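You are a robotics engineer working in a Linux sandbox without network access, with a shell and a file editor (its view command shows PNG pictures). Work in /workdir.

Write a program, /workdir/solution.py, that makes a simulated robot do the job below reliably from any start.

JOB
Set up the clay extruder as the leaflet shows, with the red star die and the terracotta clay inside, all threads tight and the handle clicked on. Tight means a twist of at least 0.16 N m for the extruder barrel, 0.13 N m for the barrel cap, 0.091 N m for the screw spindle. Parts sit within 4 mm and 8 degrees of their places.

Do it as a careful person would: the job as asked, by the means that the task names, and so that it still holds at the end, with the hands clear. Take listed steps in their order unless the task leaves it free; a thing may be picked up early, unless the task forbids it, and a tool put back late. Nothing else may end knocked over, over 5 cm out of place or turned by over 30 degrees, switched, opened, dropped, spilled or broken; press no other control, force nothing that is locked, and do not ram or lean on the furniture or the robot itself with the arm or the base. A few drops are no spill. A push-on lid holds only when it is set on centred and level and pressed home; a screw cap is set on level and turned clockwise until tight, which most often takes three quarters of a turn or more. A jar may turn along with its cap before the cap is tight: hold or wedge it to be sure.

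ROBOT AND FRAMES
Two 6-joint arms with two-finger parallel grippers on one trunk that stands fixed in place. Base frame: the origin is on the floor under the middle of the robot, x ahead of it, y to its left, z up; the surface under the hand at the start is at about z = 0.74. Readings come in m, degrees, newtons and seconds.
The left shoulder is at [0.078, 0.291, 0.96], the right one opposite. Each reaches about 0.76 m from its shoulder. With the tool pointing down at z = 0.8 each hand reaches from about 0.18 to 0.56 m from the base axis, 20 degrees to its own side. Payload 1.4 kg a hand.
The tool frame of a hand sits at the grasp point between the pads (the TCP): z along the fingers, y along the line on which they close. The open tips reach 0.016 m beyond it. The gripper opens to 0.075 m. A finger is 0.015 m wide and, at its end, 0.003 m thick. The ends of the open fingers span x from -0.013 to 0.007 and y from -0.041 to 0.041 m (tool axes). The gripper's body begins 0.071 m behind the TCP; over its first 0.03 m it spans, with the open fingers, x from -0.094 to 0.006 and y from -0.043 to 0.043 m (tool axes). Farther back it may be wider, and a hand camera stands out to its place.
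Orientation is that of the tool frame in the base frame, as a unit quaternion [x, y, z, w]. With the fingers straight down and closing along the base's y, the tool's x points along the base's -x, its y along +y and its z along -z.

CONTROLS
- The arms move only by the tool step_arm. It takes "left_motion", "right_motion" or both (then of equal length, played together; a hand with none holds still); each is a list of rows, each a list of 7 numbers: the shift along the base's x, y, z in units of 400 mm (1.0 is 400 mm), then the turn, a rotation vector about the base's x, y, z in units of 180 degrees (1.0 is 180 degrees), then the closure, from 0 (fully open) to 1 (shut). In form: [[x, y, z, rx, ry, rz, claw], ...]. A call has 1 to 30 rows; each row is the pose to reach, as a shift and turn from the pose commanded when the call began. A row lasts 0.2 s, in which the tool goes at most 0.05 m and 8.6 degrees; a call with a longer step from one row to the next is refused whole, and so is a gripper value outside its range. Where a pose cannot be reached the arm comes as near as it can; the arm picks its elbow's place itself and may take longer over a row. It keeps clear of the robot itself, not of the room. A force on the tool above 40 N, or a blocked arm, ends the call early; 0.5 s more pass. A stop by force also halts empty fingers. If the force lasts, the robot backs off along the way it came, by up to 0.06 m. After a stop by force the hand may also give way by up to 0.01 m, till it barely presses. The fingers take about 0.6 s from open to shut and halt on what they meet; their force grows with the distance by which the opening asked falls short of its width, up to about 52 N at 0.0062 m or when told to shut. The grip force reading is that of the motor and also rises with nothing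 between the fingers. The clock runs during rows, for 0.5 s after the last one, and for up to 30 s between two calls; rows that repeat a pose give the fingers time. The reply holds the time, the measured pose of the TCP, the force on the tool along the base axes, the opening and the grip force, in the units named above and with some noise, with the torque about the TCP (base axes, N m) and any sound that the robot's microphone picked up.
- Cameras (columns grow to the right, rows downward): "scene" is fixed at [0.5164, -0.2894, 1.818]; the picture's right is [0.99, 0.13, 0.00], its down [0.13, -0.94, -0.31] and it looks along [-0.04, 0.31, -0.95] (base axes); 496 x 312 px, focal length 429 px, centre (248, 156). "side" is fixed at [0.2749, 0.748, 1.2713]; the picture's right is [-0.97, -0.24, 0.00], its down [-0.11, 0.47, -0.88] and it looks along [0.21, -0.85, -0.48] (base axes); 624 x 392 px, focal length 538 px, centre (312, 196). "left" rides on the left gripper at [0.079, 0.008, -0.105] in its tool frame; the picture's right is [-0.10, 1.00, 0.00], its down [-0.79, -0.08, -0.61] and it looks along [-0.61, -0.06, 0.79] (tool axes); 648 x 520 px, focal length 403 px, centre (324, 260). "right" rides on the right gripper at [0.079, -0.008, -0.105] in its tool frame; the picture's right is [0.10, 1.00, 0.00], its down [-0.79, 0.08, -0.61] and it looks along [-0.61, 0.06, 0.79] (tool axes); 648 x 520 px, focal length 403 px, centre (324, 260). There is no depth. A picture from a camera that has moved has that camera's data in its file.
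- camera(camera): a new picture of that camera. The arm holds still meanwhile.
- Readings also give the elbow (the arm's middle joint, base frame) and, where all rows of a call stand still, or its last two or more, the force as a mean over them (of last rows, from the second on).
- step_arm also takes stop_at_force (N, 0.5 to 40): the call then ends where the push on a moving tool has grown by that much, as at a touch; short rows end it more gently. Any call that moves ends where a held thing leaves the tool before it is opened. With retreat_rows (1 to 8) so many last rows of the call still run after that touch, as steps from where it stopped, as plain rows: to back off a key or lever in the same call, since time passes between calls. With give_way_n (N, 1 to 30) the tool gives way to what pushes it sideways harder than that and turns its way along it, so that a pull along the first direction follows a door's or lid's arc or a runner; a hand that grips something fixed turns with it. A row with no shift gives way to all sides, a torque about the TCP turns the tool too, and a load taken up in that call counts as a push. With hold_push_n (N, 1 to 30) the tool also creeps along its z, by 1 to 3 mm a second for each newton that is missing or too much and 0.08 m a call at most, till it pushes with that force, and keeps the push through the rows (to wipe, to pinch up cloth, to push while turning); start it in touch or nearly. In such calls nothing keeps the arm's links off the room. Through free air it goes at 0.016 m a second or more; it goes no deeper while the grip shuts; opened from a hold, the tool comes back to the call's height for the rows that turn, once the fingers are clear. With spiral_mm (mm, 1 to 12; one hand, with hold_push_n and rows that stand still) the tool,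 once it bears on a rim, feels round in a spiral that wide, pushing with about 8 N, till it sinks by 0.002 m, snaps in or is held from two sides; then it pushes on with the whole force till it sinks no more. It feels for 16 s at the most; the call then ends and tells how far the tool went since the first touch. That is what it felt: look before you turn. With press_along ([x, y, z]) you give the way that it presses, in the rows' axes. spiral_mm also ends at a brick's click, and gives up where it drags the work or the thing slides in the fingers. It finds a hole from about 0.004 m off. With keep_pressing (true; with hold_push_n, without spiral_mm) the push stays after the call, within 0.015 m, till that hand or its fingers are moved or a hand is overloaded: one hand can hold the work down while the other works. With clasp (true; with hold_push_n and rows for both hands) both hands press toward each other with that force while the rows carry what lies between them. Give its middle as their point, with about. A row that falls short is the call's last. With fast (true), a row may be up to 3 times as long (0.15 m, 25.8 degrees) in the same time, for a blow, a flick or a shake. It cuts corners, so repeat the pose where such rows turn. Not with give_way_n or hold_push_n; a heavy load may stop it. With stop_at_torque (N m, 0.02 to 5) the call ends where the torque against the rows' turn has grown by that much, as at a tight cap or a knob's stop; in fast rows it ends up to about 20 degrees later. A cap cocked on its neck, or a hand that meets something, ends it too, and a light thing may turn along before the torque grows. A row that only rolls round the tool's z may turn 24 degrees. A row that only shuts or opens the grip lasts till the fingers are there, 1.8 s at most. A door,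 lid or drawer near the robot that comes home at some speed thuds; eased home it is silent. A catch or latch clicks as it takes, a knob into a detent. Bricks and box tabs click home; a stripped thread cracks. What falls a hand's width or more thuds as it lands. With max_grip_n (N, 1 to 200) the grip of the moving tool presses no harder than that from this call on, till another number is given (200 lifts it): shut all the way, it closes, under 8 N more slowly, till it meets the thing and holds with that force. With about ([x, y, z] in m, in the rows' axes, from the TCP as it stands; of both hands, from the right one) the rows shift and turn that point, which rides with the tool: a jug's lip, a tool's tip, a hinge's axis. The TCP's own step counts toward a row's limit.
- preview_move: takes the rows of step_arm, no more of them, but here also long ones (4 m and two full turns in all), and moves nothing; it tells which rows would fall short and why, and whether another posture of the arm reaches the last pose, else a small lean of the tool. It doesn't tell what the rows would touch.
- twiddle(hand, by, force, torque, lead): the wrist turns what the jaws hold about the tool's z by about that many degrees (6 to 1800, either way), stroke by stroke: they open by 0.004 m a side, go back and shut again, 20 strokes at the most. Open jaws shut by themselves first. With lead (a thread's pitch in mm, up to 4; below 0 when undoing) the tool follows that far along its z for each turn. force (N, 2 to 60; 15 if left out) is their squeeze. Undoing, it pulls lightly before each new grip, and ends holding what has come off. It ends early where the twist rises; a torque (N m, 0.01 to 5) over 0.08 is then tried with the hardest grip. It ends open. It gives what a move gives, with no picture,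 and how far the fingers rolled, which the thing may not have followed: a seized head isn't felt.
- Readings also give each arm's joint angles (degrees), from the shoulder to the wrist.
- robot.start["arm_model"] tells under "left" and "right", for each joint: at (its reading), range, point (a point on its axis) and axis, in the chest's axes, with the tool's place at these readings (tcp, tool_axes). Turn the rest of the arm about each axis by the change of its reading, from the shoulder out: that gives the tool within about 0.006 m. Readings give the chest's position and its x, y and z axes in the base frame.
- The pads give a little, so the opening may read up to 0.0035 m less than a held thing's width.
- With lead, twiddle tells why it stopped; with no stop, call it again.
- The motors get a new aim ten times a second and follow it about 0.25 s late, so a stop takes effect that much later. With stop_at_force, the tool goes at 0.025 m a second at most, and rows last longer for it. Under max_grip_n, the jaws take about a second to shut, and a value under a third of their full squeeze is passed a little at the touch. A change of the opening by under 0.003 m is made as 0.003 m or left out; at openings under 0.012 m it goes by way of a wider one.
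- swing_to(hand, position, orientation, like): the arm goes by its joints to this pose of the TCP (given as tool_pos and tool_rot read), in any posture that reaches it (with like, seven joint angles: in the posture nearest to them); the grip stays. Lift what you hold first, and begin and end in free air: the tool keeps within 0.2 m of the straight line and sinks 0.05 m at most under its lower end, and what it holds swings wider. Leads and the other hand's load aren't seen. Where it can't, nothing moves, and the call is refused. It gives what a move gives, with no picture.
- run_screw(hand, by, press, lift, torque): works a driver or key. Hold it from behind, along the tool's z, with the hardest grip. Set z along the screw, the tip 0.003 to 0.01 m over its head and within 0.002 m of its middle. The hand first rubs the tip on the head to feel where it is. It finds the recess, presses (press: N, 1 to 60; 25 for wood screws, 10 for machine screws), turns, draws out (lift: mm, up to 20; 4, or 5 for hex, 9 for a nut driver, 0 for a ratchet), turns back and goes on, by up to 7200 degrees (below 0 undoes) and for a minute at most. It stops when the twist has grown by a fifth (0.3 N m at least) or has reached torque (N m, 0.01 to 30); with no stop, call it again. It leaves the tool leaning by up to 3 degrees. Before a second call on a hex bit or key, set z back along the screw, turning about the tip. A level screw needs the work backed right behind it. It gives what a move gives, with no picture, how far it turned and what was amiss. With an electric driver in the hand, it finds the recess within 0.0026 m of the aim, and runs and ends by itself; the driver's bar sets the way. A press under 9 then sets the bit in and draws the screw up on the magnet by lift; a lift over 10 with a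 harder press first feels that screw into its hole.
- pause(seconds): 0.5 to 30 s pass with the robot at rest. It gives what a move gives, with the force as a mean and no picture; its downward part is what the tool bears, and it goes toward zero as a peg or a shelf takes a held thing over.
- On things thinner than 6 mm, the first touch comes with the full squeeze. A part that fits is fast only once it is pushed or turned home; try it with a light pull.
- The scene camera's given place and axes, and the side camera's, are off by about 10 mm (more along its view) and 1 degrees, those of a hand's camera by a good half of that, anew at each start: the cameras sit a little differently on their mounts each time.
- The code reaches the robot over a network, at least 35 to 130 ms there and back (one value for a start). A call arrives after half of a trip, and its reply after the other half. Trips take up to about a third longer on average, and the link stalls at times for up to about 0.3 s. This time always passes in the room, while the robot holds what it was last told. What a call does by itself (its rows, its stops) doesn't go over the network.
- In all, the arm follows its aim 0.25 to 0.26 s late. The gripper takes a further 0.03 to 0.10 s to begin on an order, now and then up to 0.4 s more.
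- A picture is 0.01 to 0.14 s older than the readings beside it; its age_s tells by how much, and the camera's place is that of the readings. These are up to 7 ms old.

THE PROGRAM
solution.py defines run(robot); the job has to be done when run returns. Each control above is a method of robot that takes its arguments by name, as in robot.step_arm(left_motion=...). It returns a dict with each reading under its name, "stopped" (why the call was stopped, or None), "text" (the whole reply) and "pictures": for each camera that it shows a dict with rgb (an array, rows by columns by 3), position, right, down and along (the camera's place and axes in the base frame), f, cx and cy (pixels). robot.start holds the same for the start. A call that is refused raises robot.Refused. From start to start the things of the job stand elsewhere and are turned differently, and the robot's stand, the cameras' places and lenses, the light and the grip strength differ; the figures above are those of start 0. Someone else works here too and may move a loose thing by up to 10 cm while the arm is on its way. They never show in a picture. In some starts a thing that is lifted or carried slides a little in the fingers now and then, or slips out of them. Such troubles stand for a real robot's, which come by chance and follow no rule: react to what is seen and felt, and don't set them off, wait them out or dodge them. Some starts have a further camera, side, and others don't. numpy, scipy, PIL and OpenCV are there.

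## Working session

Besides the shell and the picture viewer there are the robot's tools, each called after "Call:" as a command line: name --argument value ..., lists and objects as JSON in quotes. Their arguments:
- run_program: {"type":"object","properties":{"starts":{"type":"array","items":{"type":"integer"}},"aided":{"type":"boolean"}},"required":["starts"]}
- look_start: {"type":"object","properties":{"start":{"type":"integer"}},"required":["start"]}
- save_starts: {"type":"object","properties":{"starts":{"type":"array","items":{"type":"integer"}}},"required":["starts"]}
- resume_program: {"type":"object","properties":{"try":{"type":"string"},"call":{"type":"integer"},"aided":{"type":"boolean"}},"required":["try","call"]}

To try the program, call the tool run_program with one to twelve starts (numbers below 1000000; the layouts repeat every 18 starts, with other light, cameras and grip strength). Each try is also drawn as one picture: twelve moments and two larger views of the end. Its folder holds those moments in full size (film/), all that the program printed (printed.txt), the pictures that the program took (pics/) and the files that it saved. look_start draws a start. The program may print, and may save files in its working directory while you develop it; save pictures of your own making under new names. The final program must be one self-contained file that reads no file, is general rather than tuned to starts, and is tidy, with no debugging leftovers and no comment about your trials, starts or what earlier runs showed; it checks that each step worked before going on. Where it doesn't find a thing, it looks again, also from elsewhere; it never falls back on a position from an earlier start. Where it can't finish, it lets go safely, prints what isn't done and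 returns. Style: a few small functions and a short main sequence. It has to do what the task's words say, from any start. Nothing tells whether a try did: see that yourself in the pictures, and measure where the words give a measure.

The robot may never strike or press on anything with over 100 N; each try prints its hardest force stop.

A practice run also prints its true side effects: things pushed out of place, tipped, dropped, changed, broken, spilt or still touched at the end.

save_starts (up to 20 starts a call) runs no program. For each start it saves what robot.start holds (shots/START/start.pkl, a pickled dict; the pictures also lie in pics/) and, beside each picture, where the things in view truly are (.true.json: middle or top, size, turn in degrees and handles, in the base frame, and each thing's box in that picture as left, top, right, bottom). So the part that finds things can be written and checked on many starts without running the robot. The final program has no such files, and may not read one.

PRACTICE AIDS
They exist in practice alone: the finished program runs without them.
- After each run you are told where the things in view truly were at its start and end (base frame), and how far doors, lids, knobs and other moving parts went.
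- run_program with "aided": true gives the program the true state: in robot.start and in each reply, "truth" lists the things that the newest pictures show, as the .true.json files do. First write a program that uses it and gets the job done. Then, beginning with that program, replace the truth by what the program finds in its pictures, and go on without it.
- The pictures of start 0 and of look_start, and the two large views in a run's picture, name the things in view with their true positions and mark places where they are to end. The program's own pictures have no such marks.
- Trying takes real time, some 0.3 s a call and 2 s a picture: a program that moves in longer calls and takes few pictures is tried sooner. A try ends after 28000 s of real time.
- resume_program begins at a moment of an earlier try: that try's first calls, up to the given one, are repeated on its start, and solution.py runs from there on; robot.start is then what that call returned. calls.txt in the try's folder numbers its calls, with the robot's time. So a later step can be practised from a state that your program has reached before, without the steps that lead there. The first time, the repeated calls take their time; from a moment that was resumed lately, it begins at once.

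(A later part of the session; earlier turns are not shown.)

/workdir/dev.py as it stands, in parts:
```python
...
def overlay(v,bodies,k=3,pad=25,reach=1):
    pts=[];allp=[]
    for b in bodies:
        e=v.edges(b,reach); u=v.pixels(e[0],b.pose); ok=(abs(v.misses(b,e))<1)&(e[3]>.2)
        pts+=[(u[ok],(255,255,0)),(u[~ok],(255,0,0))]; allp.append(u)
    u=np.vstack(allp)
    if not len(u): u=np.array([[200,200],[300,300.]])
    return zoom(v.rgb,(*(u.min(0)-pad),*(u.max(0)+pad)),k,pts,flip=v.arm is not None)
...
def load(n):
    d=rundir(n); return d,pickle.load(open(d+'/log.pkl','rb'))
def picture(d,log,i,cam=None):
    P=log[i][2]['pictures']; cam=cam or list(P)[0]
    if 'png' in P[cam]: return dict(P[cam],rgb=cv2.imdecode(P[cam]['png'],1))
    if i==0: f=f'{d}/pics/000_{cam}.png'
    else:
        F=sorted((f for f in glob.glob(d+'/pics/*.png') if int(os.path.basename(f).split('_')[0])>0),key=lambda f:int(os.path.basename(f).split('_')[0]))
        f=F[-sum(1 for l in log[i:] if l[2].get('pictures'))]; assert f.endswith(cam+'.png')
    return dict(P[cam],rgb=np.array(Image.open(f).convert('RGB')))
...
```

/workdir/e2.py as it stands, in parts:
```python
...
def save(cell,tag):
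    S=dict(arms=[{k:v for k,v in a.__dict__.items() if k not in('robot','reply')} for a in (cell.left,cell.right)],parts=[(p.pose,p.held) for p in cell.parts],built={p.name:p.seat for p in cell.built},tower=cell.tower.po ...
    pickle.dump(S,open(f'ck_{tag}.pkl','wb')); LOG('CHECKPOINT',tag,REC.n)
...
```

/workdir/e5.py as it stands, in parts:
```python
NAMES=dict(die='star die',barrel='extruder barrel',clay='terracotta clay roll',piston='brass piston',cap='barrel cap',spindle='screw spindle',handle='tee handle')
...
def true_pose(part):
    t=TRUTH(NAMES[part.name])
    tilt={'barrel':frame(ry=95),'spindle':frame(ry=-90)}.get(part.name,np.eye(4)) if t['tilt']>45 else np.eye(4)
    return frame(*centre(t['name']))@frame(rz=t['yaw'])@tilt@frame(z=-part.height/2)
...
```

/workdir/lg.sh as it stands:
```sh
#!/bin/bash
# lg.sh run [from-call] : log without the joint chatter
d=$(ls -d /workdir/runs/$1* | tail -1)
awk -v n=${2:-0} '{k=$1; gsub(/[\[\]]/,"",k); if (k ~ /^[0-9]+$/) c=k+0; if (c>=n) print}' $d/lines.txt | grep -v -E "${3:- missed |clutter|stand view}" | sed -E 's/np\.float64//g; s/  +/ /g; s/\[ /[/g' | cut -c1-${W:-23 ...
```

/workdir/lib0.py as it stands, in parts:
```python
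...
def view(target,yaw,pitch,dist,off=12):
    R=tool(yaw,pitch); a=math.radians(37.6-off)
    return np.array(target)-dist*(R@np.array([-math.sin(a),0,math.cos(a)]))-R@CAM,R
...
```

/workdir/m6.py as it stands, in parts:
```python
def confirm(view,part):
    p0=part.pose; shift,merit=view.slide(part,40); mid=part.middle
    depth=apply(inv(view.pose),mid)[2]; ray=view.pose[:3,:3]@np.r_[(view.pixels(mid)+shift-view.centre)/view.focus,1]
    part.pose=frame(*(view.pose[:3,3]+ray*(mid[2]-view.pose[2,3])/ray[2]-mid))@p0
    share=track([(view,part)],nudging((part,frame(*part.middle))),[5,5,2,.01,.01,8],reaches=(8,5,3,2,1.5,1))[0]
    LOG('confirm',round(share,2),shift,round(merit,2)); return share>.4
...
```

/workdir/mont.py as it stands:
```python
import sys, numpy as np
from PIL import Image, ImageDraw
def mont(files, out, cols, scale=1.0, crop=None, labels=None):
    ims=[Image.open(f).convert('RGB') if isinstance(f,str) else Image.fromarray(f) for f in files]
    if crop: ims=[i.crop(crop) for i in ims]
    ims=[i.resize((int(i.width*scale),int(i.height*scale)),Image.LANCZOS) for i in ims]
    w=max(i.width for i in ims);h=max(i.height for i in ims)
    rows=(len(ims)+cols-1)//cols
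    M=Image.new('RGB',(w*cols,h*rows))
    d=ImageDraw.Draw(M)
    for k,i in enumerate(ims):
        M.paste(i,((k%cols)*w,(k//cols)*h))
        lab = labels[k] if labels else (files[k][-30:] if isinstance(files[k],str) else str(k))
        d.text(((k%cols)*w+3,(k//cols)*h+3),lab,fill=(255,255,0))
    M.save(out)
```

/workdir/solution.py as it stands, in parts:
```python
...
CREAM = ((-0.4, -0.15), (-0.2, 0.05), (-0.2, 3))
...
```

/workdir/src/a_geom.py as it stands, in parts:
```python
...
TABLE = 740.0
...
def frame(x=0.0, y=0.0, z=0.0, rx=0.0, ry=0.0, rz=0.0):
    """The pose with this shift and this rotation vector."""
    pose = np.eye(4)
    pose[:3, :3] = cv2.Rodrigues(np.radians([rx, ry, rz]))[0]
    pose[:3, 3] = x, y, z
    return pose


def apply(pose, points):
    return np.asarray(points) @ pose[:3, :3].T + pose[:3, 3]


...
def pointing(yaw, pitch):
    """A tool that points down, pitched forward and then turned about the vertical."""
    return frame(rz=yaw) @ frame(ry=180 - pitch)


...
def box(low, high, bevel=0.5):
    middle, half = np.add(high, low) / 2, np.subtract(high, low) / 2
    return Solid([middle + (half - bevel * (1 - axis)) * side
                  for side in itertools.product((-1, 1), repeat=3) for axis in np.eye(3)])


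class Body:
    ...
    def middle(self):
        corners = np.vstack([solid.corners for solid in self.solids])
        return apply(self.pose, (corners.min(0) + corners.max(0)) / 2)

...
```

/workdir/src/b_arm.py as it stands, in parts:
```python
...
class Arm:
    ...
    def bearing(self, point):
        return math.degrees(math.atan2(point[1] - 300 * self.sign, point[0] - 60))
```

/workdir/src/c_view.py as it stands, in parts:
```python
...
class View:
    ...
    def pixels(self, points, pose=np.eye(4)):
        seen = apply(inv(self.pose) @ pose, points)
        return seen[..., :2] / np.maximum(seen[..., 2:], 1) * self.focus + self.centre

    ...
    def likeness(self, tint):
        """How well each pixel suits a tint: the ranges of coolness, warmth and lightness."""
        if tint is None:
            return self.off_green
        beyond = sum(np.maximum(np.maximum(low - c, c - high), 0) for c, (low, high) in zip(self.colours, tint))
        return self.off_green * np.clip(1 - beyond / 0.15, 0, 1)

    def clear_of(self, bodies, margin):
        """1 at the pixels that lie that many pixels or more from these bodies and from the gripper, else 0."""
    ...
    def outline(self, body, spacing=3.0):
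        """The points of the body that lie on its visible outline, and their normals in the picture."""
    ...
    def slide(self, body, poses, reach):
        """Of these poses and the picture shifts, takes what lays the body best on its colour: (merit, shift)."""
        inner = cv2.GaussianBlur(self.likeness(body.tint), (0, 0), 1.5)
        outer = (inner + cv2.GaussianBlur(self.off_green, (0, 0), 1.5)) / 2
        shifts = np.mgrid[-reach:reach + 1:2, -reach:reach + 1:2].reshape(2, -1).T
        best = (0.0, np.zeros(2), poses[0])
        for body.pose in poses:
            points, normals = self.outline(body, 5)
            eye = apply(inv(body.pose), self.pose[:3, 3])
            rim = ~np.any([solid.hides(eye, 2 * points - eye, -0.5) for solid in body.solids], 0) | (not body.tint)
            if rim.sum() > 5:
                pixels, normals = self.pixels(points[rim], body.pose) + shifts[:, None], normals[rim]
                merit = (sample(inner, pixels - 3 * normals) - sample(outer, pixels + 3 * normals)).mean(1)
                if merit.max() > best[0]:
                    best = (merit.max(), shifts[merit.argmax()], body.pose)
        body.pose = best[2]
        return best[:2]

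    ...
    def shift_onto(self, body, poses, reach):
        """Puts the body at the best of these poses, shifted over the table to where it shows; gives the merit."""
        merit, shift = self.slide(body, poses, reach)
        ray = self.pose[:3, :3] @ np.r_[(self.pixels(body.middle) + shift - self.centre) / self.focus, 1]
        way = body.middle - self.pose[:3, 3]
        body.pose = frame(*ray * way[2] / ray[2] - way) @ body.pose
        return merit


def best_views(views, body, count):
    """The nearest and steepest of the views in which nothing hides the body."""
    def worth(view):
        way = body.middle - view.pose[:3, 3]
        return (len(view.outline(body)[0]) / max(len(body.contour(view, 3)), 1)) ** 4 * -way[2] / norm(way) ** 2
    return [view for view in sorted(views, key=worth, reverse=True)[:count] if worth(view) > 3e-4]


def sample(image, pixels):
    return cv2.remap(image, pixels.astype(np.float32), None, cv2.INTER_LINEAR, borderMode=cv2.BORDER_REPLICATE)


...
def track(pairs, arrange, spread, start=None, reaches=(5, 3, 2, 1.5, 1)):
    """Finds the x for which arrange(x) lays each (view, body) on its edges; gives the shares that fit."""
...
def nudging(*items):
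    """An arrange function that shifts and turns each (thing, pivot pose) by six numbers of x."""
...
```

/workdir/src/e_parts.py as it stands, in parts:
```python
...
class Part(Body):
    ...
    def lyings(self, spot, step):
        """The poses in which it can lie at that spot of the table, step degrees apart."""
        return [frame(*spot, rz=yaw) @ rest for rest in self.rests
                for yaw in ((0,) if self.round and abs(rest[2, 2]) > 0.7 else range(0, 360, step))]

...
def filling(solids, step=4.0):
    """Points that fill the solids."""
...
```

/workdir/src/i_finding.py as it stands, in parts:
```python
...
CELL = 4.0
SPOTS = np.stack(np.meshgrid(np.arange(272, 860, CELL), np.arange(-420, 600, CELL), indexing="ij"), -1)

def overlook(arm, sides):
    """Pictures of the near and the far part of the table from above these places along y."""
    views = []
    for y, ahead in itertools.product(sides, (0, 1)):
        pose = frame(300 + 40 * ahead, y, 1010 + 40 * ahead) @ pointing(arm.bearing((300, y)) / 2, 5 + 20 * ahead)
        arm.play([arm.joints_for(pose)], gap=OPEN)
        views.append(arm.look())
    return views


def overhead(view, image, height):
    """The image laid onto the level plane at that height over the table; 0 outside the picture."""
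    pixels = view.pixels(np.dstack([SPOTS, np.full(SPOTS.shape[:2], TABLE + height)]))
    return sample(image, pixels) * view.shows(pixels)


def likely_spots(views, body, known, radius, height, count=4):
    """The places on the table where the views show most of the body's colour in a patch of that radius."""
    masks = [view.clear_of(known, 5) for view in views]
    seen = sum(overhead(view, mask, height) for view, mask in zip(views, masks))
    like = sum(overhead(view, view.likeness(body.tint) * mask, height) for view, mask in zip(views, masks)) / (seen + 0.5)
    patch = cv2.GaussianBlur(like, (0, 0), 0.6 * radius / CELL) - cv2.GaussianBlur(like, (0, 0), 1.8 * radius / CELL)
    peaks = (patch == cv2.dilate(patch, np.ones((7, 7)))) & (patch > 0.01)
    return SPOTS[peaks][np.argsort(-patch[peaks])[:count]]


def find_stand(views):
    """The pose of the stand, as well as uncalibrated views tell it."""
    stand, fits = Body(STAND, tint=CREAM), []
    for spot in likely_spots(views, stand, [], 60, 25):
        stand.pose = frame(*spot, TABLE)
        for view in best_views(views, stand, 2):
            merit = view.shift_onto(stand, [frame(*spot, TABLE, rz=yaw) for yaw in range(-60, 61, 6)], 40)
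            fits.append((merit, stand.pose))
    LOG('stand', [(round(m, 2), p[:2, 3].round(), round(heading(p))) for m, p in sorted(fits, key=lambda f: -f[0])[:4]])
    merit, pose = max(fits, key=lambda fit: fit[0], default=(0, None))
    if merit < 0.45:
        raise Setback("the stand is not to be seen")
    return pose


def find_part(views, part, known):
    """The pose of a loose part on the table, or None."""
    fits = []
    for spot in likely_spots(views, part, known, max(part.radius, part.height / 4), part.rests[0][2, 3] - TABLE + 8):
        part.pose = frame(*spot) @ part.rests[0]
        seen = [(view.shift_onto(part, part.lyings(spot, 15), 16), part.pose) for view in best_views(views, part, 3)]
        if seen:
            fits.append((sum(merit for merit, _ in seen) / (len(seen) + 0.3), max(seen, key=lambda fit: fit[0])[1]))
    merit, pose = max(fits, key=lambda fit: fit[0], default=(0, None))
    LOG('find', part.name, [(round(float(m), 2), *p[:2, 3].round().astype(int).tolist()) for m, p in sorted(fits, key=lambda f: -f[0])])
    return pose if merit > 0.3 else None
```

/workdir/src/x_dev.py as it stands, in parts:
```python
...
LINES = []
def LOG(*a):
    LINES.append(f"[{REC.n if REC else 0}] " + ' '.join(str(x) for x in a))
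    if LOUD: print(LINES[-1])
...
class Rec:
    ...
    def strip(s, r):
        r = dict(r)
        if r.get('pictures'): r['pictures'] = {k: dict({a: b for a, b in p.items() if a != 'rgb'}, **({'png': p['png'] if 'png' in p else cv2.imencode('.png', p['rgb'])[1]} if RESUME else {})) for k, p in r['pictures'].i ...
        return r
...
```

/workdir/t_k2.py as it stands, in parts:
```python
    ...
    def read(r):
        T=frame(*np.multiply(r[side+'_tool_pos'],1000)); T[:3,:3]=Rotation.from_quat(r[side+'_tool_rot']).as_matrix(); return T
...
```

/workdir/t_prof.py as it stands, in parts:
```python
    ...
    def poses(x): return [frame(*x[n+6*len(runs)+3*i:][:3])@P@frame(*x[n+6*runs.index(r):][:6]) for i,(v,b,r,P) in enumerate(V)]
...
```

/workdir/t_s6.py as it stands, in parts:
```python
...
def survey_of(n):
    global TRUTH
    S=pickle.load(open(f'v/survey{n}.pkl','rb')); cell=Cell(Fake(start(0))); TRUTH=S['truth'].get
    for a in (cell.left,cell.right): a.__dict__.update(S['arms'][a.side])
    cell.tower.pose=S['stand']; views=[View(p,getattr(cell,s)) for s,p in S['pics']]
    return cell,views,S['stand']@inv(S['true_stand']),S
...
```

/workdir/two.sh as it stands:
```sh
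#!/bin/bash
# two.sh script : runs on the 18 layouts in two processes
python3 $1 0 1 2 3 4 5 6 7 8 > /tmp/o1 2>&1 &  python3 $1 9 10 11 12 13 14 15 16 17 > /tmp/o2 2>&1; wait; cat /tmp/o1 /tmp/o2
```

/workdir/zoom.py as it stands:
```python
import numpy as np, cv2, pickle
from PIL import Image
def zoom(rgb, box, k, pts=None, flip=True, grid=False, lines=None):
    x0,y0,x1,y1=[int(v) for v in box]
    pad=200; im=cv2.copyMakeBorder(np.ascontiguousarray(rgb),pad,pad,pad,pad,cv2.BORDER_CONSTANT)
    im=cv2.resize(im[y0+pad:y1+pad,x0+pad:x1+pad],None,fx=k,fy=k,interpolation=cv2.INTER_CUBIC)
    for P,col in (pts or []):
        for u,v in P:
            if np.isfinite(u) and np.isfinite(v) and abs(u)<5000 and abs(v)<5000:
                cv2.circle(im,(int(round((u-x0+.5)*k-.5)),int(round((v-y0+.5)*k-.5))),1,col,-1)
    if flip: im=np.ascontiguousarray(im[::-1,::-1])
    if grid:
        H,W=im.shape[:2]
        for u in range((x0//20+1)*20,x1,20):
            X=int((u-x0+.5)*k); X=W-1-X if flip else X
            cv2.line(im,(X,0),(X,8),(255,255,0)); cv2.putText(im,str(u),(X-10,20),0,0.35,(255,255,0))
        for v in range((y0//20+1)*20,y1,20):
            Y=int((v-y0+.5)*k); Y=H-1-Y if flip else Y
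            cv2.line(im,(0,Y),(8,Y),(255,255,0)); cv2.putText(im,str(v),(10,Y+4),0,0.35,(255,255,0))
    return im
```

```bash
cd /workdir; cat > t_s7.py <<'E'
from t_s6 import *
import t_s6
rows=[]
for n in map(int,sys.argv[1:]):
    cell,views,F,S=survey_of(n); row=[]
    for p in (cell.parts[1],cell.parts[5]):
        p.pose=F@true_pose(p)
        for v in best_views(views,p,2):
            u=v.pixels(p.middle).astype(int); 
            def crop(im): return cv2.resize(cv2.getRectSubPix(im.astype(np.float32),(110,110),tuple(map(float,u))),None,fx=1.6,fy=1.6).clip(0,255).astype(np.uint8)
            row+=[crop(v.rgb*1.3),crop(np.dstack([v.likeness(p.tint),v.off_green,v.off_green])*255)]
    row+=[row[0]*0]*(8-len(row)); rows.append(np.hstack(row))
Image.fromarray(np.vstack(rows)).save('v/a.png')
E
python3 t_s7.py 1 3 6 7 8 9 15
```

```text
(no output)
```

View /workdir/v/a.png

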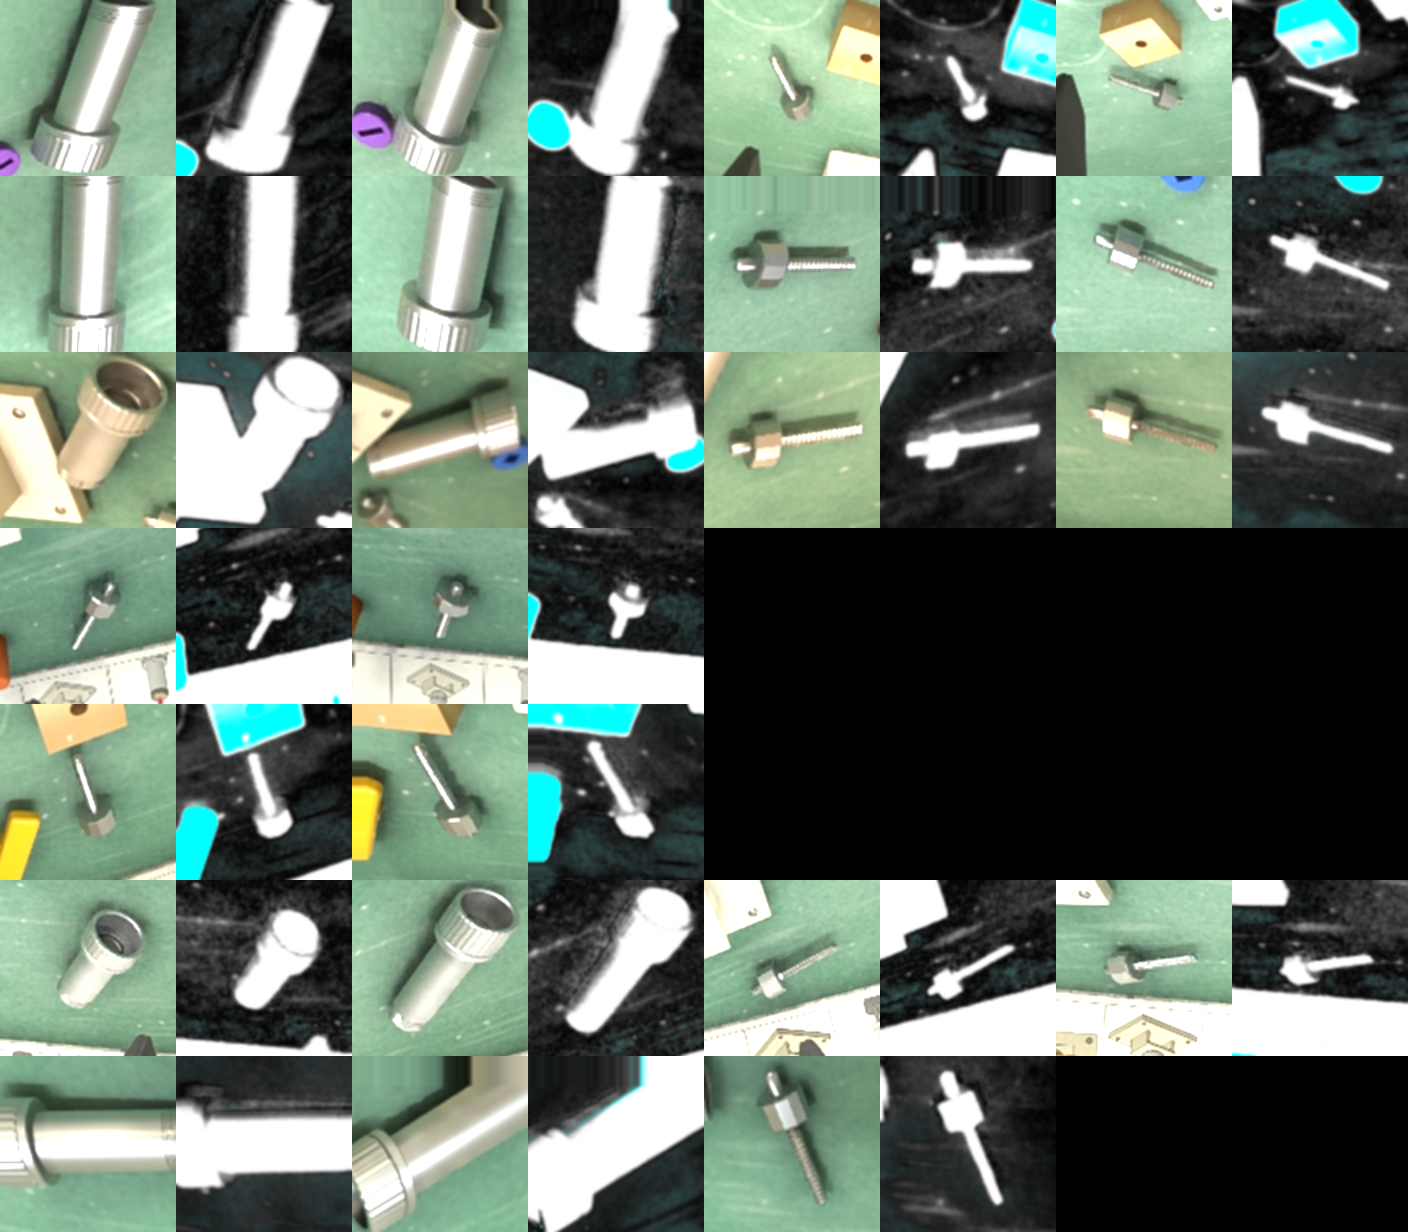

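```bash
cd /workdir; python3 - <<'E'
def sub(f,a,b,n=1):
    s=open(f).read(); assert a in s,(f,a); open(f,'w').write(s.replace(a,b,n))
f='src/c_view.py'
sub(f,'''        inner = cv2.GaussianBlur(self.likeness(body.tint), (0, 0), 1.5)
        outer = (inner + cv2.GaussianBlur(self.off_green, (0, 0), 1.5)) / 2
        shifts = np.mgrid[-reach:reach + 1:2, -reach:reach + 1:2].reshape(2, -1).T
''','''        band = max(3, 5 * self.focus / norm(poses[0][:3, 3] - self.pose[:3, 3])) if body.tint else 3
        inner = cv2.GaussianBlur(self.likeness(body.tint), (0, 0), band / 2.2)
        outer = (inner + cv2.GaussianBlur(self.off_green, (0, 0), band / 2.2)) / 2
        shifts = np.mgrid[-reach:reach + 1:2, -reach:reach + 1:2].reshape(2, -1).T
''')
sub(f,'sample(inner, pixels - 3 * normals) - sample(outer, pixels + 3 * normals)','sample(inner, pixels - band * normals) - sample(outer, pixels + band * normals)')
f='src/i_finding.py'
sub(f,'''    for y, ahead in itertools.product(sides, (0, 1)):
        pose = frame(300 + 40 * ahead, y, 1010 + 40 * ahead) @ pointing(arm.bearing((300, y)) / 2, 5 + 20 * ahead)
''','''    for y, k in itertools.product(sides, range(3)):
        pose = frame(270 + 35 * k, y, 980 + 35 * k) @ pointing(arm.bearing((300, y)) / 2, 14 * k - 3)
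''')
sub(f,'part.lyings(spot, 15)','part.lyings(spot, 10)')
E
./two.sh t_s6.py | sed -E 's/\| (han|cap|cla|pis) [^|]*//g'
```

```text
0 bar 0.41/0.36 6 a3 | spi 0.55/0.38 5 | die 0.74/0.0 2 
1 bar 0.42/0.34 5 a2 | spi 0.56/0.31 4 | die 0.74/0.0 2 
2 bar 0.42/0.32 11 a2 | spi 0.52/0.42 10 a3 | die 0.74/0.18 3 
3 bar 0.36/0.35 13 a2 | spi 0.41/0.39 3 a3 | die 0.76/0.0 1 
4 bar 0.35/0.34 375 a160!!! | spi 0.53/0.32 5 | die 0.76/0.0 1 
5 bar 0.46/0.34 5 a3 | spi 0.49/0.39 3 a5 | die 0.76/0.57 3 
6 bar 0.38/0.37 399 a125!!! | spi 0.31/0.28 402 a38!!! | die 0.77/0.0 1 
7 bar 0.36/0.29 545 a69!!! | spi 0.4/0.27 366 a178!!! | die 0.78/0.0 2 
8 bar 0.32/0.25 650 a34!!! | spi 0.56/0.33 8 a2 | die 0.79/0.5 1 
9 bar 0.44/0.35 6 | spi 0.4/0.34 653 a177!!! | die 0.79/0.0 1 
10 bar 0.53/0.33 2 a4 | spi 0.47/0.34 2 a3 | die 0.75/0.27 3 
11 bar 0.45/0.3 6 a3 | spi 0.49/0.33 4 a3 | die 0.78/0.0 1 
12 bar 0.52/0.42 7 a5 | spi 0.56/0.41 8 a3 | die 0.74/0.26 4 
13 bar 0.37/0.31 12 a4 | spi 0.43/0.4 3 a2 | die 0.67/0.27 2 
14 bar 0.51/0.45 6 a6 | spi 0.54/0.29 3 a2 | die 0.77/0.0 1 
15 bar 0.38/0.27 3 a4 | spi 0.41/0.34 739 a103!!! | die 0.74/0.21 3 
16 bar 0.42/0.33 6 a3 | spi 0.52/0.3 4 | die 0.77/0.0 4 
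17 bar 0.48/0.33 5 a3 | spi 0.52/0.33 2 a5 | die 0.79/0.0 1 
```

```bash
cd /workdir; cat > t_s8.py <<'E'
from t_s6 import *
ims=[];lab=[]
for n in map(int,sys.argv[2:]):
    cell,views,F,S=survey_of(n); p=cell.parts[int(sys.argv[1])]; p.pose=tp=F@true_pose(p); spot=p.middle[:2]
    for v in best_views(views,p,3):
        m=v.shift_onto(p,p.lyings(spot,10),16); ims.append(overlay(v,[p],2,15)[:300,:300]); lab.append(f'{n} {m:.2f}')
mont(ims,'v/a.png',5,labels=lab)
E
python3 t_s8.py 1 0 1 4 9 17
```

```text
(no output)
```

View /workdir/v/a.png

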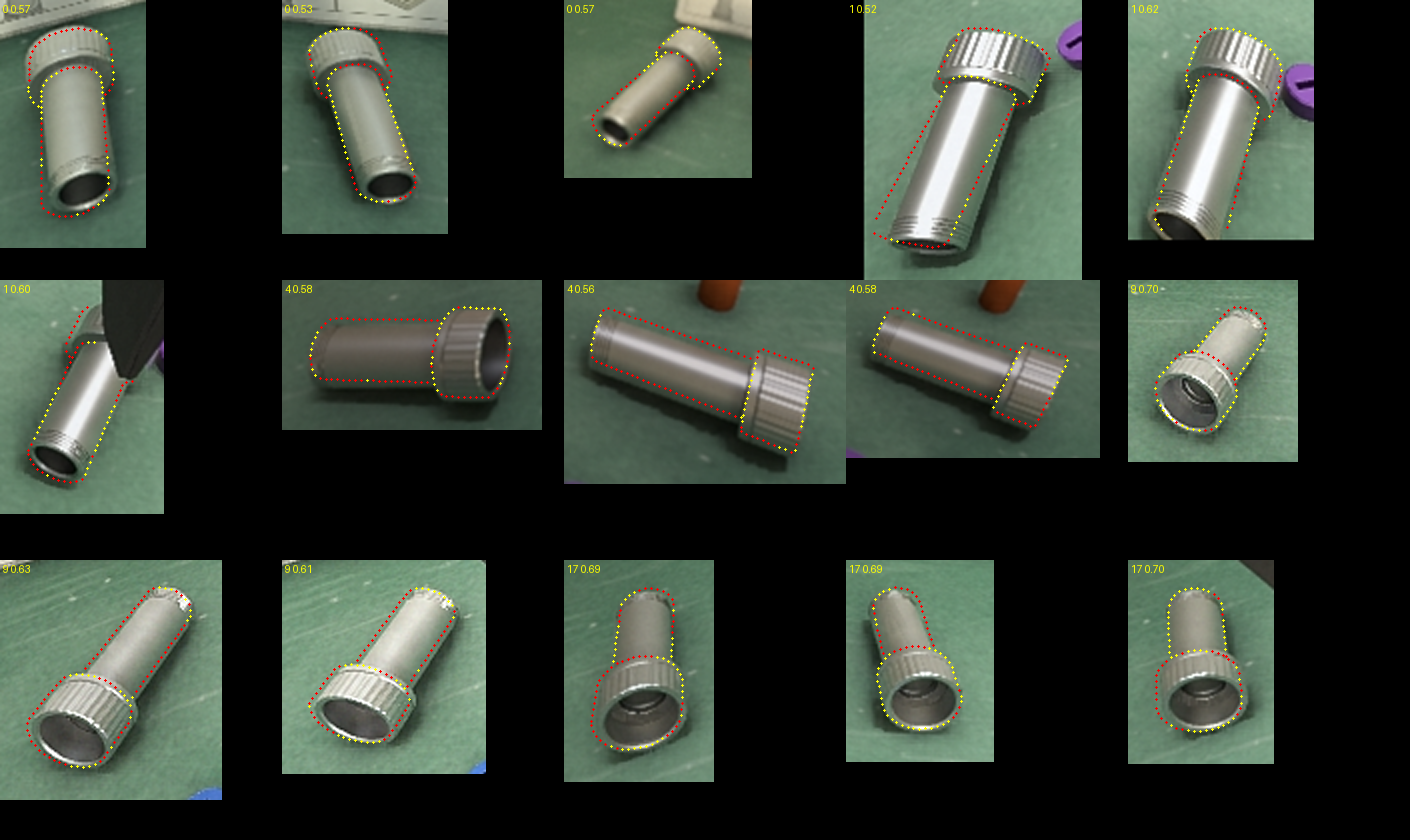

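```bash
cd /workdir; python3 - <<'E'
def sub(f,a,b,n=1):
    s=open(f).read(); assert a in s,(f,a); open(f,'w').write(s.replace(a,b,n))
f='src/c_view.py'
sub(f,'''        shifts = np.mgrid[-reach:reach + 1:2, -reach:reach + 1:2].reshape(2, -1).T
''','''        shifts = np.mgrid[-reach:reach:band / 1.5, -reach:reach:band / 1.5].reshape(2, -1).T
''')
sub(f,'self.outline(body, 5)','self.outline(body, 1.6 * band)')
sub(f,'''        """Puts the body at the best of these poses, shifted over the table to where it shows; gives the merit."""
        merit, shift = self.slide(body, poses, reach)
''','''        """Puts the body at the best of these poses, shifted by up to reach mm to where it shows; gives the merit."""
        merit, shift = self.slide(body, poses, reach * self.focus / norm(poses[0][:3, 3] - self.pose[:3, 3]))
''')
f='src/i_finding.py'
sub(f,'def find_part(','''def confirm(view, part, poses, reach):
    """Fits the part, which lies on the table near one of these poses, to the view; gives how well, up to 1."""
    merit = view.shift_onto(part, poses, reach)
    share = track([(view, part)], nudging((part, frame(*part.middle))), [4, 4, 1, 0, 0, 6], reaches=(4, 2.5, 1.5, 1))[0]
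    return (merit + share) / 2


def find_part(''')
sub(f,'(view.shift_onto(part, part.lyings(spot, 10), 16), part.pose)','(confirm(view, part, part.lyings(spot, 12), 10 + part.height / 3), part.pose)')
E
./two.sh t_s6.py | sed -E 's/\| (cap|cla) [^|]*//g'
```

```text
0 bar 0.66/0.34 1 | han 0.72/0.26 2 | spi 0.6/0.36 3 | die 0.82/0.11 1 | pis 0.78/0.21 2 8 s
1 bar 0.65/0.39 5 | han 0.72/0.22 1 | spi 0.6/0.38 3 | die 0.79/0.21 1 | pis 0.81/0.13 4 7 s
2 bar 0.67/0.37 2 a1 | han 0.74/0.34 2 | spi 0.45/0.38 5 | die 0.78/0.23 0 | pis 0.75/0.3 2 8 s
3 bar 0.62/0.37 1 | han 0.79/0.31 1 | spi 0.59/0.37 8 | die 0.82/0.15 1 | pis 0.82/0.27 3 7 s
4 bar 0.59/0.32 4 | han 0.75/0.16 4 | spi 0.52/0.33 2 a2 | die 0.8/0.13 3 | pis 0.79/0.24 2 8 s
5 bar 0.62/0.3 1 | han 0.74/0.34 1 | spi 0.6/0.39 1 | die 0.82/0.55 3 | pis 0.82/0.29 2 7 s
6 bar 0.55/0.41 1 | han 0.75/0.23 1 | spi 0.55/0.36 5 | die 0.8/0.11 2 | pis 0.78/0.27 2 9 s
7 bar 0.39/0.38 607 a53!!! | han 0.74/0.23 3 | spi 0.55/0.41 15 a3!!! | die 0.83/0.18 1 | pis 0.82/0.2 1 7 s
8 bar 0.31/0.28 786 a150!!! | han 0.71/0.35 6 a1 | spi 0.63/0.33 1 | die 0.84/0.5 3 | pis 0.78/0.31 4 6 s
9 bar 0.66/0.38 2 | han 0.77/0.25 2 | spi 0.45/0.36 649 a173!!! | die 0.84/0.13 3 | pis 0.82/0.23 1 7 s
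10 bar 0.65/0.37 2 | han 0.77/0.13 1 | spi 0.46/0.35 2 | die 0.81/0.35 3 | pis 0.61/0.18 3 6 s
11 bar 0.68/0.36 6 | han 0.7/0.2 3 | spi 0.53/0.35 3 | die 0.81/0.1 2 | pis 0.78/0.18 2 6 s
12 bar 0.67/0.64 6 | han 0.76/0.22 2 | spi 0.6/0.43 4 a2 | die 0.8/0.34 3 | pis 0.81/0.28 3 7 s
13 bar 0.62/0.31 2 | han 0.68/0.14 2 | spi 0.5/0.35 1 a2 | die 0.69/0.33 1 | pis 0.79/0.38 1 5 s
14 bar 0.65/0.64 3 a2 | han 0.72/0.18 1 | spi 0.54/0.37 1 a1 | die 0.83/0.07 3 | pis 0.8/0.24 2 6 s
15 bar 0.69/0.31 4 | han 0.77/0.25 3 | spi 0.35/0.35 728 a49!!! | die 0.81/0.27 4 | pis 0.82/0.31 2 7 s
16 bar 0.65/0.33 3 | han 0.67/0.23 3 | spi 0.58/0.3 2 | die 0.82/0.13 2 | pis 0.69/0.2 3 9 s
17 bar 0.66/0.41 2 | han 0.74/0.19 1 | spi 0.54/0.4 1 a2 | die 0.84/0.1 3 | pis 0.84/0.26 2 8 s
```

```bash
cd /workdir; python3 - <<'E'
def sub(f,a,b,n=1):
    s=open(f).read(); assert a in s,(f,a); open(f,'w').write(s.replace(a,b,n))
s=open('src/i_finding.py').read()
a=s.index('def likely_spots'); b=s.index('def find_stand')
s=s[:a]+'''def likely_spots(views, tint, known, radius, height):
    """The places on the table where the views show most of that tint in a patch of about that radius."""
    seen, like, covered = np.sum([[overhead(view, image * mask, height) for image in (1, view.likeness(tint), view.off_green)]
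                                  for view in views for mask in [view.clear_of(known, 5)]], 0)
    brush = cv2.getStructuringElement(cv2.MORPH_ELLIPSE, (int(3 * radius / CELL) | 1,) * 2)
    broad = cv2.morphologyEx(covered / (seen + 0.2), cv2.MORPH_OPEN, brush)
    patch = cv2.GaussianBlur(np.maximum(like / (seen + 0.2) - broad, 0), (0, 0), 0.6 * radius / CELL)
    peaks = (patch == cv2.dilate(patch, brush)) & (patch > 0.04)
    return SPOTS[peaks][np.argsort(-patch[peaks])[:6]]


'''+s[b:]
s=s.replace('likely_spots(views, stand, []','likely_spots(views, CREAM, []').replace('likely_spots(views, part, known','likely_spots(views, part.tint, known')
s=s.replace('    return (merit + share) / 2',"    LOG('confirm', part.name, round(float(merit), 2), round(share, 2), part.middle.round())\n    return (merit + share) / 2")
open('src/i_finding.py','w').write(s)
E
cat > t_s9.py <<'E'
from t_s6 import *
for n in map(int,sys.argv[1:]):
    cell,views,F,S=survey_of(n); known=[cell.tower]
    for p in cell.parts:
        if p.name in ('barrel','handle','cap','clay'): p.pose=F@true_pose(p); known.append(p)
    for v in views: v.screens=v.screens+[cell.tower]
    p=cell.parts[5]; dev.LINES.clear(); find_part(views,p,known); t=apply(F@true_pose(p),(0,0,39))
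    R=[(l.split()[3:5],np.array(l.split('[')[2].strip(']').split(),float)) for l in dev.LINES if 'confirm' in l]
    print(n,'T',' '.join('/'.join(r) for r,m in R if norm(m-t)<20),' F',' '.join('/'.join(r)+str(m[:2].astype(int)) for r,m in sorted(R,key=lambda x:-float(x[0][0]))[:7] if norm(m-t)>=20)[:110],len(R))
E
./two.sh t_s9.py
```

```text
0 T 0.66/0.69 0.71/0.7  F 0.34/0.38[ 788 -122] 0.3/0.53[ 789 -120] 0.3/0.25[590 237] 0.29/0.27[574 235] 0.27/0.0[ 524 -176] 14
1 T 0.58/0.66 0.58/0.86 0.55/0.76  F 0.36/0.44[ 863 -139] 0.36/0.27[502 -96] 0.34/0.29[ 496 -115] 0.31/0.5[852 -92] 15
2 T 0.54/0.55 0.59/0.4  F 0.47/0.49[ 562 -331] 0.45/0.47[ 575 -388] 0.43/0.38[ 574 -384] 0.43/0.34[ 574 -324] 0.41/0.38[ 578 -323] 16
3 T 0.53/0.8 0.5/0.76 0.47/0.8  F 0.49/0.46[ 561 -423] 0.41/0.11[ 863 -438] 0.33/0.29[ 763 -440] 0.33/0.32[ 855 -440] 10
4 T 0.49/0.62 0.51/0.59 0.59/0.63  F 0.39/0.29[764 219] 0.35/0.43[740 194] 0.28/0.0[ 547 -156] 0.17/0.0[ 537 -172] 17
5 T 0.65/0.49 0.63/0.83  F 0.45/0.43[ 519 -290] 0.43/0.34[ 521 -340] 0.43/0.41[ 524 -351] 0.43/0.51[ 508 -292] 0.42/0.41[ 520 -276] 13
6 T 0.57/0.58 0.55/0.6 0.62/0.69  F 0.54/0.0[ 537 -170] 0.4/0.44[485 217] 0.31/0.39[505 195] 0.26/0.45[441 210] 14
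7 T 0.53/0.66 0.53/0.66 0.54/0.72  F 0.37/0.0[ 511 -206] 0.31/0.41[ 499 -146] 0.31/0.28[ 504 -149] 0.3/0.27[ 480 -131] 16
8 T 0.64/0.53 0.61/0.83 0.61/0.86  F 0.47/0.3[ 515 -283] 0.41/0.24[ 517 -335] 0.41/0.38[ 517 -343] 0.41/0.35[ 516 -273] 16
9 T 0.65/0.75 0.63/0.8  F 0.54/0.62[ 609 -467] 0.37/0.13[ 519 -184] 0.21/0.22[514  31] 0.15/0.45[492 -40] 0.14/0.21[519 -48] 12
10 T 0.51/0.45 0.51/0.64  F 0.46/0.46[ 571 -427] 0.35/0.47[ 739 -470] 0.26/0.0[ 573 -237] 0.14/0.18[ 516 -194] 0.14/0.16[ 511 -212] 12
11 T 0.58/0.42 0.53/0.7 0.59/0.69  F 0.16/0.23[499 -98] 0.15/0.21[ 499 -101] 0.14/0.37[ 489 -240] 0.14/0.2[872 530] 11
12 T 0.59/0.78 0.62/0.68 0.53/0.76  F 0.49/0.54[ 567 -431] 0.47/0.48[ 567 -429] 0.26/0.33[ 771 -449] 0.14/0.19[ 508 -230] 13
13 T 0.46/0.62 0.48/0.74  F 0.52/0.38[ 546 -443] 0.29/0.44[458 -36] 0.2/0.29[459 -32] 0.15/0.19[ 488 -220] 0.14/0.19[ 482 -235] 9
14 T 0.64/0.69 0.59/0.61 0.61/0.42  F 0.4/0.34[ 730 -187] 0.31/0.29[ 763 -447] 0.29/0.18[ 505 -189] 0.16/0.21[ 498 -227] 8
15 T 0.53/0.38  F 0.48/0.33[ 560 -342] 0.43/0.27[ 570 -326] 0.43/0.41[ 570 -393] 0.41/0.41[ 567 -323] 0.2/0.37[ 495 -180] 0.18/0 11
16 T 0.56/0.65 0.68/0.43 0.7/0.81  F 0.33/0.0[ 530 -174] 0.29/0.27[ 791 -100] 0.28/0.33[ 777 -100] 0.26/0.17[ 502 -153] 15
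17 T 0.54/0.55 0.59/0.65 0.58/0.64  F 0.2/0.48[ 538 -264] 0.19/0.33[ 494 -245] 0.18/0.26[ 492 -257] 0.18/0.23[431 -45] 13
```

```bash
cd /workdir; python3 - <<'E'
s=open('src/i_finding.py').read()
s=s.replace('''    peaks = (patch == cv2.dilate(patch, brush)) & (patch > 0.04)
    return SPOTS[peaks][np.argsort(-patch[peaks])[:6]]
''','''    peaks = (patch == cv2.dilate(patch, brush)) & (patch > 0.04)
    for body in known[:1]:
        peaks &= norm(SPOTS - body.middle[:2], axis=2) < KIT_SPREAD
    return SPOTS[peaks][np.argsort(-patch[peaks])[:5]]
''').replace('''

def overlook''','''KIT_SPREAD = 480.0   # the parts are sought this far round the stand


def overlook''',1).replace('merit > 0.3 else','merit > 0.38 else')
s+='''def find_clutter(views, known):
    """Points that fill whatever else stands on the table; what is broad is taken to be tall."""
    masks = [view.clear_of(known, 8) for view in views]
    greens = [cv2.erode(np.float32(cv2.medianBlur(view.off_green, 5) < 0.6), np.ones((7, 7))) for view in views]
    filled, layers = True, []
    for height in (10, 18, 26, 34, 42):
        seen = sum(overhead(view, mask, height) for view, mask in zip(views, masks))
        through = sum(overhead(view, green, height) for view, green in zip(views, greens))
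        filled = filled & (seen > 1.5) & (through < 0.5)
        layers.append((height, filled))
    broad = cv2.morphologyEx(np.uint8(filled), cv2.MORPH_OPEN, np.ones((21, 21))) > 0
    layers += [(2, layers[0][1])] + [(height, broad) for height in range(60, 300, 25)]
    return np.vstack([np.insert(SPOTS[layer], 2, TABLE + height, 1) for height, layer in layers])


'''
open('src/i_finding.py','w').write(s)
E
cat > t_s10.py <<'E'
from t_s6 import *
ims=[];lab=[]
for n in map(int,sys.argv[1:]):
    cell,views,F,S=survey_of(n); known=[cell.tower]
    for p in cell.parts: p.pose=F@true_pose(p); known.append(p)
    t0=time.time(); P=find_clutter(views,known); im=np.zeros((*SPOTS.shape[:2],3),np.uint8)
    def ij(P): return tuple(np.clip(((P[:,:2]-SPOTS[0,0])/CELL).round().astype(int),0,np.array(SPOTS.shape[:2])-1).T)
    H=np.zeros(SPOTS.shape[:2]); np.maximum.at(H,ij(P),P[:,2]-TABLE); im[...,0]=np.clip(H*5+40*(H>0),0,255); im[...,2]=255*(H>50)
    for b in known: im[...,1][ij(apply(b.pose,filling(b.solids,3)))]=200
    for k,t in S['truth'].items():
        if k not in NAMES.values() and 'extruder' not in k:
            h=np.array(t['size'])*500; im[...,1][ij(apply(F@frame(*np.array(t['centre'])*1000,rz=t['yaw']),filling([box(-h,h)],3)))]=110
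    ims.append(cv2.resize(im[::-1,::-1],None,fx=1.6,fy=1.6,interpolation=0)); lab.append(f'{n} {len(P)} {time.time()-t0:.1f}')
mont(ims,'v/a.png',3,labels=lab)
E
python3 t_s10.py 0 1 3 5 6 8 11 14 16
```

```text
(no output)
```

View /workdir/v/a.png

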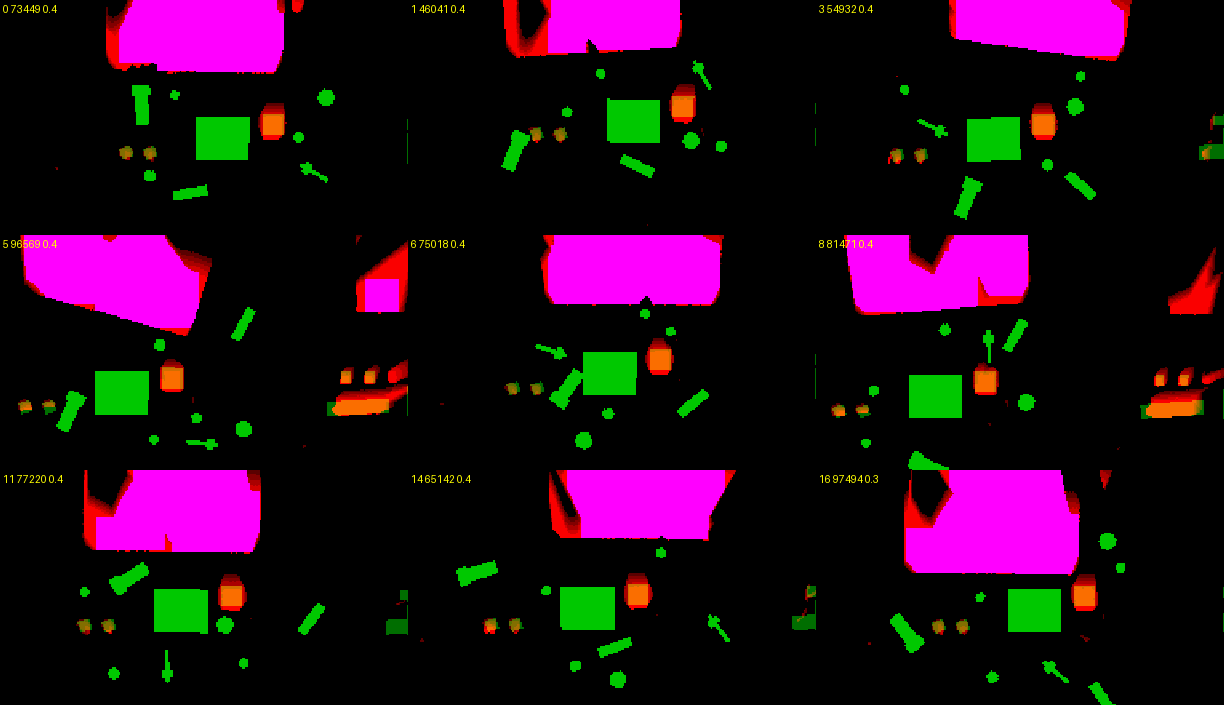

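```bash
cd /workdir; sed -i 's/    broad = cv2.morphologyEx(np.uint8(filled), cv2.MORPH_OPEN, np.ones((21, 21))) > 0/    broad = cv2.morphologyEx(np.uint8(filled), cv2.MORPH_OPEN, np.ones((17, 17))) > 0/; s/\[4, 4, 1, 0, 0, 6\]/[4, 4, 2, 0, 0, 6]/; s/        filled = filled & (seen > 1.5) & (through < 0.5)/        filled = filled \& (cv2.medianBlur(np.uint8((seen > 1.5) \& (through < 0.5)), 3) > 0)/' src/i_finding.py; ./lg.sh 023 0 ' missed |settle |  back|probe|stroke' | head -42; cat pv.py; python3 - <<'E'
from dev import *
d,log=load('023'); print([(i,l[1]['camera'][0]) for i,l in enumerate(log[:80]) if l[0]=='camera'])
E
```

```text
[0] PICK spindle left 0.78 120 0 t 780.2
[3] confirm 0.86 [-12 12] 0.32
[3] pregrasp [5.5 -3.8 2. 0. -0. 0.5]
[7] miss [0.3 -0.3 1.2 -0.3 -0.1 0.1]
[10] in hand 0.79 8 [-0.5 -1. 5.7 -0.3 -2. -0.5] gap 25.3
[10] TRUTH spindle [584. 168. 783.] -78.0 92 model [592.6 163.7 784. ]
[14] laid [-0.1 0.1 -1.8 -0.3 0.3 -0.2] [0.0, -1.3, 2.7]
[17] confirm 0.69 [-14 0] 0.39
[17] TRUTH spindle [376. 122. 754.] -92.0 90 model [379.4 115. 752.2]
[17] PICK spindle left 0.95 75 0 t 825.3
[19] confirm 0.54 [0 -10] 0.46
[19] pregrasp [-3.9 -0.9 -4. -0. 0. 0.9]
[25] miss [-0.6 0.3 -1.9 -0.4 0.4 -0.2]
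[28] in hand 0.67 8 [-4.5 -0.6 4.9 0.1 -0.6 -0.4] gap 25.7
[28] TRUTH spindle [376. 121. 794.] -92.0 90 model [379.8 115.2 785. ]
[28] CHECKPOINT spindle_held 28
[32] gauge [0.73 0.92 0.8 0.83] held [0.8 0. -3.5 -0.1 3.9 0.3] tower [2.5 2.9 0.6 0.1] rel [-8.7 -6.5 174.6 5.9 1.3 34.2]
[32] TRUTH spindle [-6.5 -8. 170.5] -127.0 4 stand [463. 301.] -91.0
[35] in hand 0.68 8 [-3.7 0.3 8.7 -0.1 -7.3 0.1] gap 25.7
[35] gauge [0.72 0.68 0.79 0.83] held [-2.8 0.5 4.9 -0.2 -3.4 0.4] tower [2.2 1.8 -0.5 -0.3] rel [0.7 1.9 168.3 -1.3 -2.7 35.1]
[35] TRUTH spindle [-0.5 -3. 161.5] -127.0 5 stand [463. 301.] -91.0
[42] settled [0. 0.5 168. -2.3 -0.3 35.8]
[43] sunk [3.5 2.4 166. -2.6 -0.5 36.3] [-3.0, 1.2, 4.8]
[44] landed [4.8 4. 165.4 -2.4 -0.3 36.6] [-6.2, 1.0, 4.7]
[46] gauge [0.69 0.85 0.8 0.86] held [1.2 0.5 -5. -0.1 5.3 0.7] tower [-0.1 -0.4 -0.8 -0.4] rel [0.4 1.7 166.1 2.2 2.3 36.6]
[46] TRUTH spindle [0.5 0. 160.5] -127.0 0 stand [463. 301.] -91.0
[49] gauge [0.71 0.97 0.73 0.87] held [-0. -0. -0.4 0. 0.2 -0.3] tower [-2.6 -1.6 2.8 -0. ] rel [0.5 1.9 166.5 0.3 1. 35.3]
[49] TRUTH spindle [-1.5 0. 159.5] -129.0 1 stand [463. 301.] -91.0
[56] settled [-1.9 1.3 167.1 1.2 2.2 33.9]
[57] sunk [2.3 1.8 164.6 1. 1.8 33.9] [-2.9, 2.4, 3.0]
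[58] landed [4.3 2.7 164.4 -1.8 -0.6 35.7] [1.6, 3.0, 7.2]
[60] gauge [0.7 0.93 0.83 0.84] held [5.1 0.3 -7. -0. 2.6 0.2] tower [-1.9 -0.6 -2.3 0.2] rel [-0.2 -1.1 162.5 0.4 0.8 35.7]
[60] TRUTH spindle [0.5 0. 160.5] -129.0 0 stand [463. 301.] -91.0
[63] gauge [0.73 0.92 0.83 0.84] held [1.7 -0.2 -1.8 0.1 -0.6 -0.4] tower [-3.5 -2.3 2.7 -0.1] rel [0.9 0.6 161.4 0. 0.7 34.6]
[63] TRUTH spindle [-0.5 -1. 160.5] -131.0 0 stand [463. 301.] -91.0
[70] settled [-4.3 2.6 162.6 1.1 0.9 32.9]
[71] sunk [-2.3 3.1 159.6 1.1 0.6 32.8] [-3.0, 2.6, 4.1]
[72] landed [0.3 3.9 159.4 -1.4 -0.2 36.4] [-6.3, 4.0, 4.4]
[74] gauge [0.73 0.44 0.8 0.79] held [0.3 -0. -1.1 -0. 1.2 0.2] tower [-0.9 0. 0. 2.4] rel [0.3 3.2 159.2 -0.3 0.4 36.4]
[74] TRUTH spindle [-0.5 0. 160.5] -129.0 0 stand [460. 303.] -88.0
[75] first [0.9 0.7 158.5 -1.1 -0.6 -34.9] [-4.7, -3.5, 3.4] [-0.21, -0.1, 0.14]
[78] measure [0.69 1. 0.91 0.81] tower [-2.1 1.6 -0.4 0.7] part [0.4 -0. 159.9 0.7 -0.2 -0. ]
# pv.py run call:x0,y0,x1,y1 ... : crops of logged pictures
from dev import *
d,log=load(sys.argv[1]); ims=[]; labs=[]
for a in sys.argv[2:]:
    i,_,b=a.partition(':'); p=picture(d,log,int(i)); b=[int(x) for x in b.split(',')] if b else (0,0,*p['rgb'].shape[1::-1])
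    ims.append(zoom(p['rgb'],b,620/max(b[2]-b[0],b[3]-b[1]),flip=False,grid=True)); labs.append(i)
mont(ims,'v/a.png',2,labels=labs)
[(3, 'l'), (10, 'l'), (17, 'l'), (19, 'l'), (28, 'l'), (31, 'l'), (32, 'r'), (34, 'l'), (35, 'r'), (45, 'l'), (46, 'r'), (48, 'l'), (49, 'r'), (59, 'l'), (60, 'r'), (62, 'l'), (63, 'r'), (73, 'l'), (74, 'r'), (77, 'l'), (78, 'r')]
```

```bash
cd /workdir; python3 - <<'E'
from dev import *
d,log=load('023'); ims=[];lab=[]
for i in (10,28,31,34,45):
    ims.append(zoom(picture(d,log,i)['rgb'],(190,30,450,330),1.25,flip=True)); lab.append(str(i))
for i in (32,35,46,78):
    ims.append(zoom(picture(d,log,i)['rgb'],(250,60,410,245),2,flip=True)); lab.append(str(i))
ims.append(zoom(picture(d,log,77)['rgb'],(190,30,450,330),1.25,flip=True)); lab.append('77')
mont(ims,'v/a.png',5,labels=lab)
E
```

```text
(no output)
```

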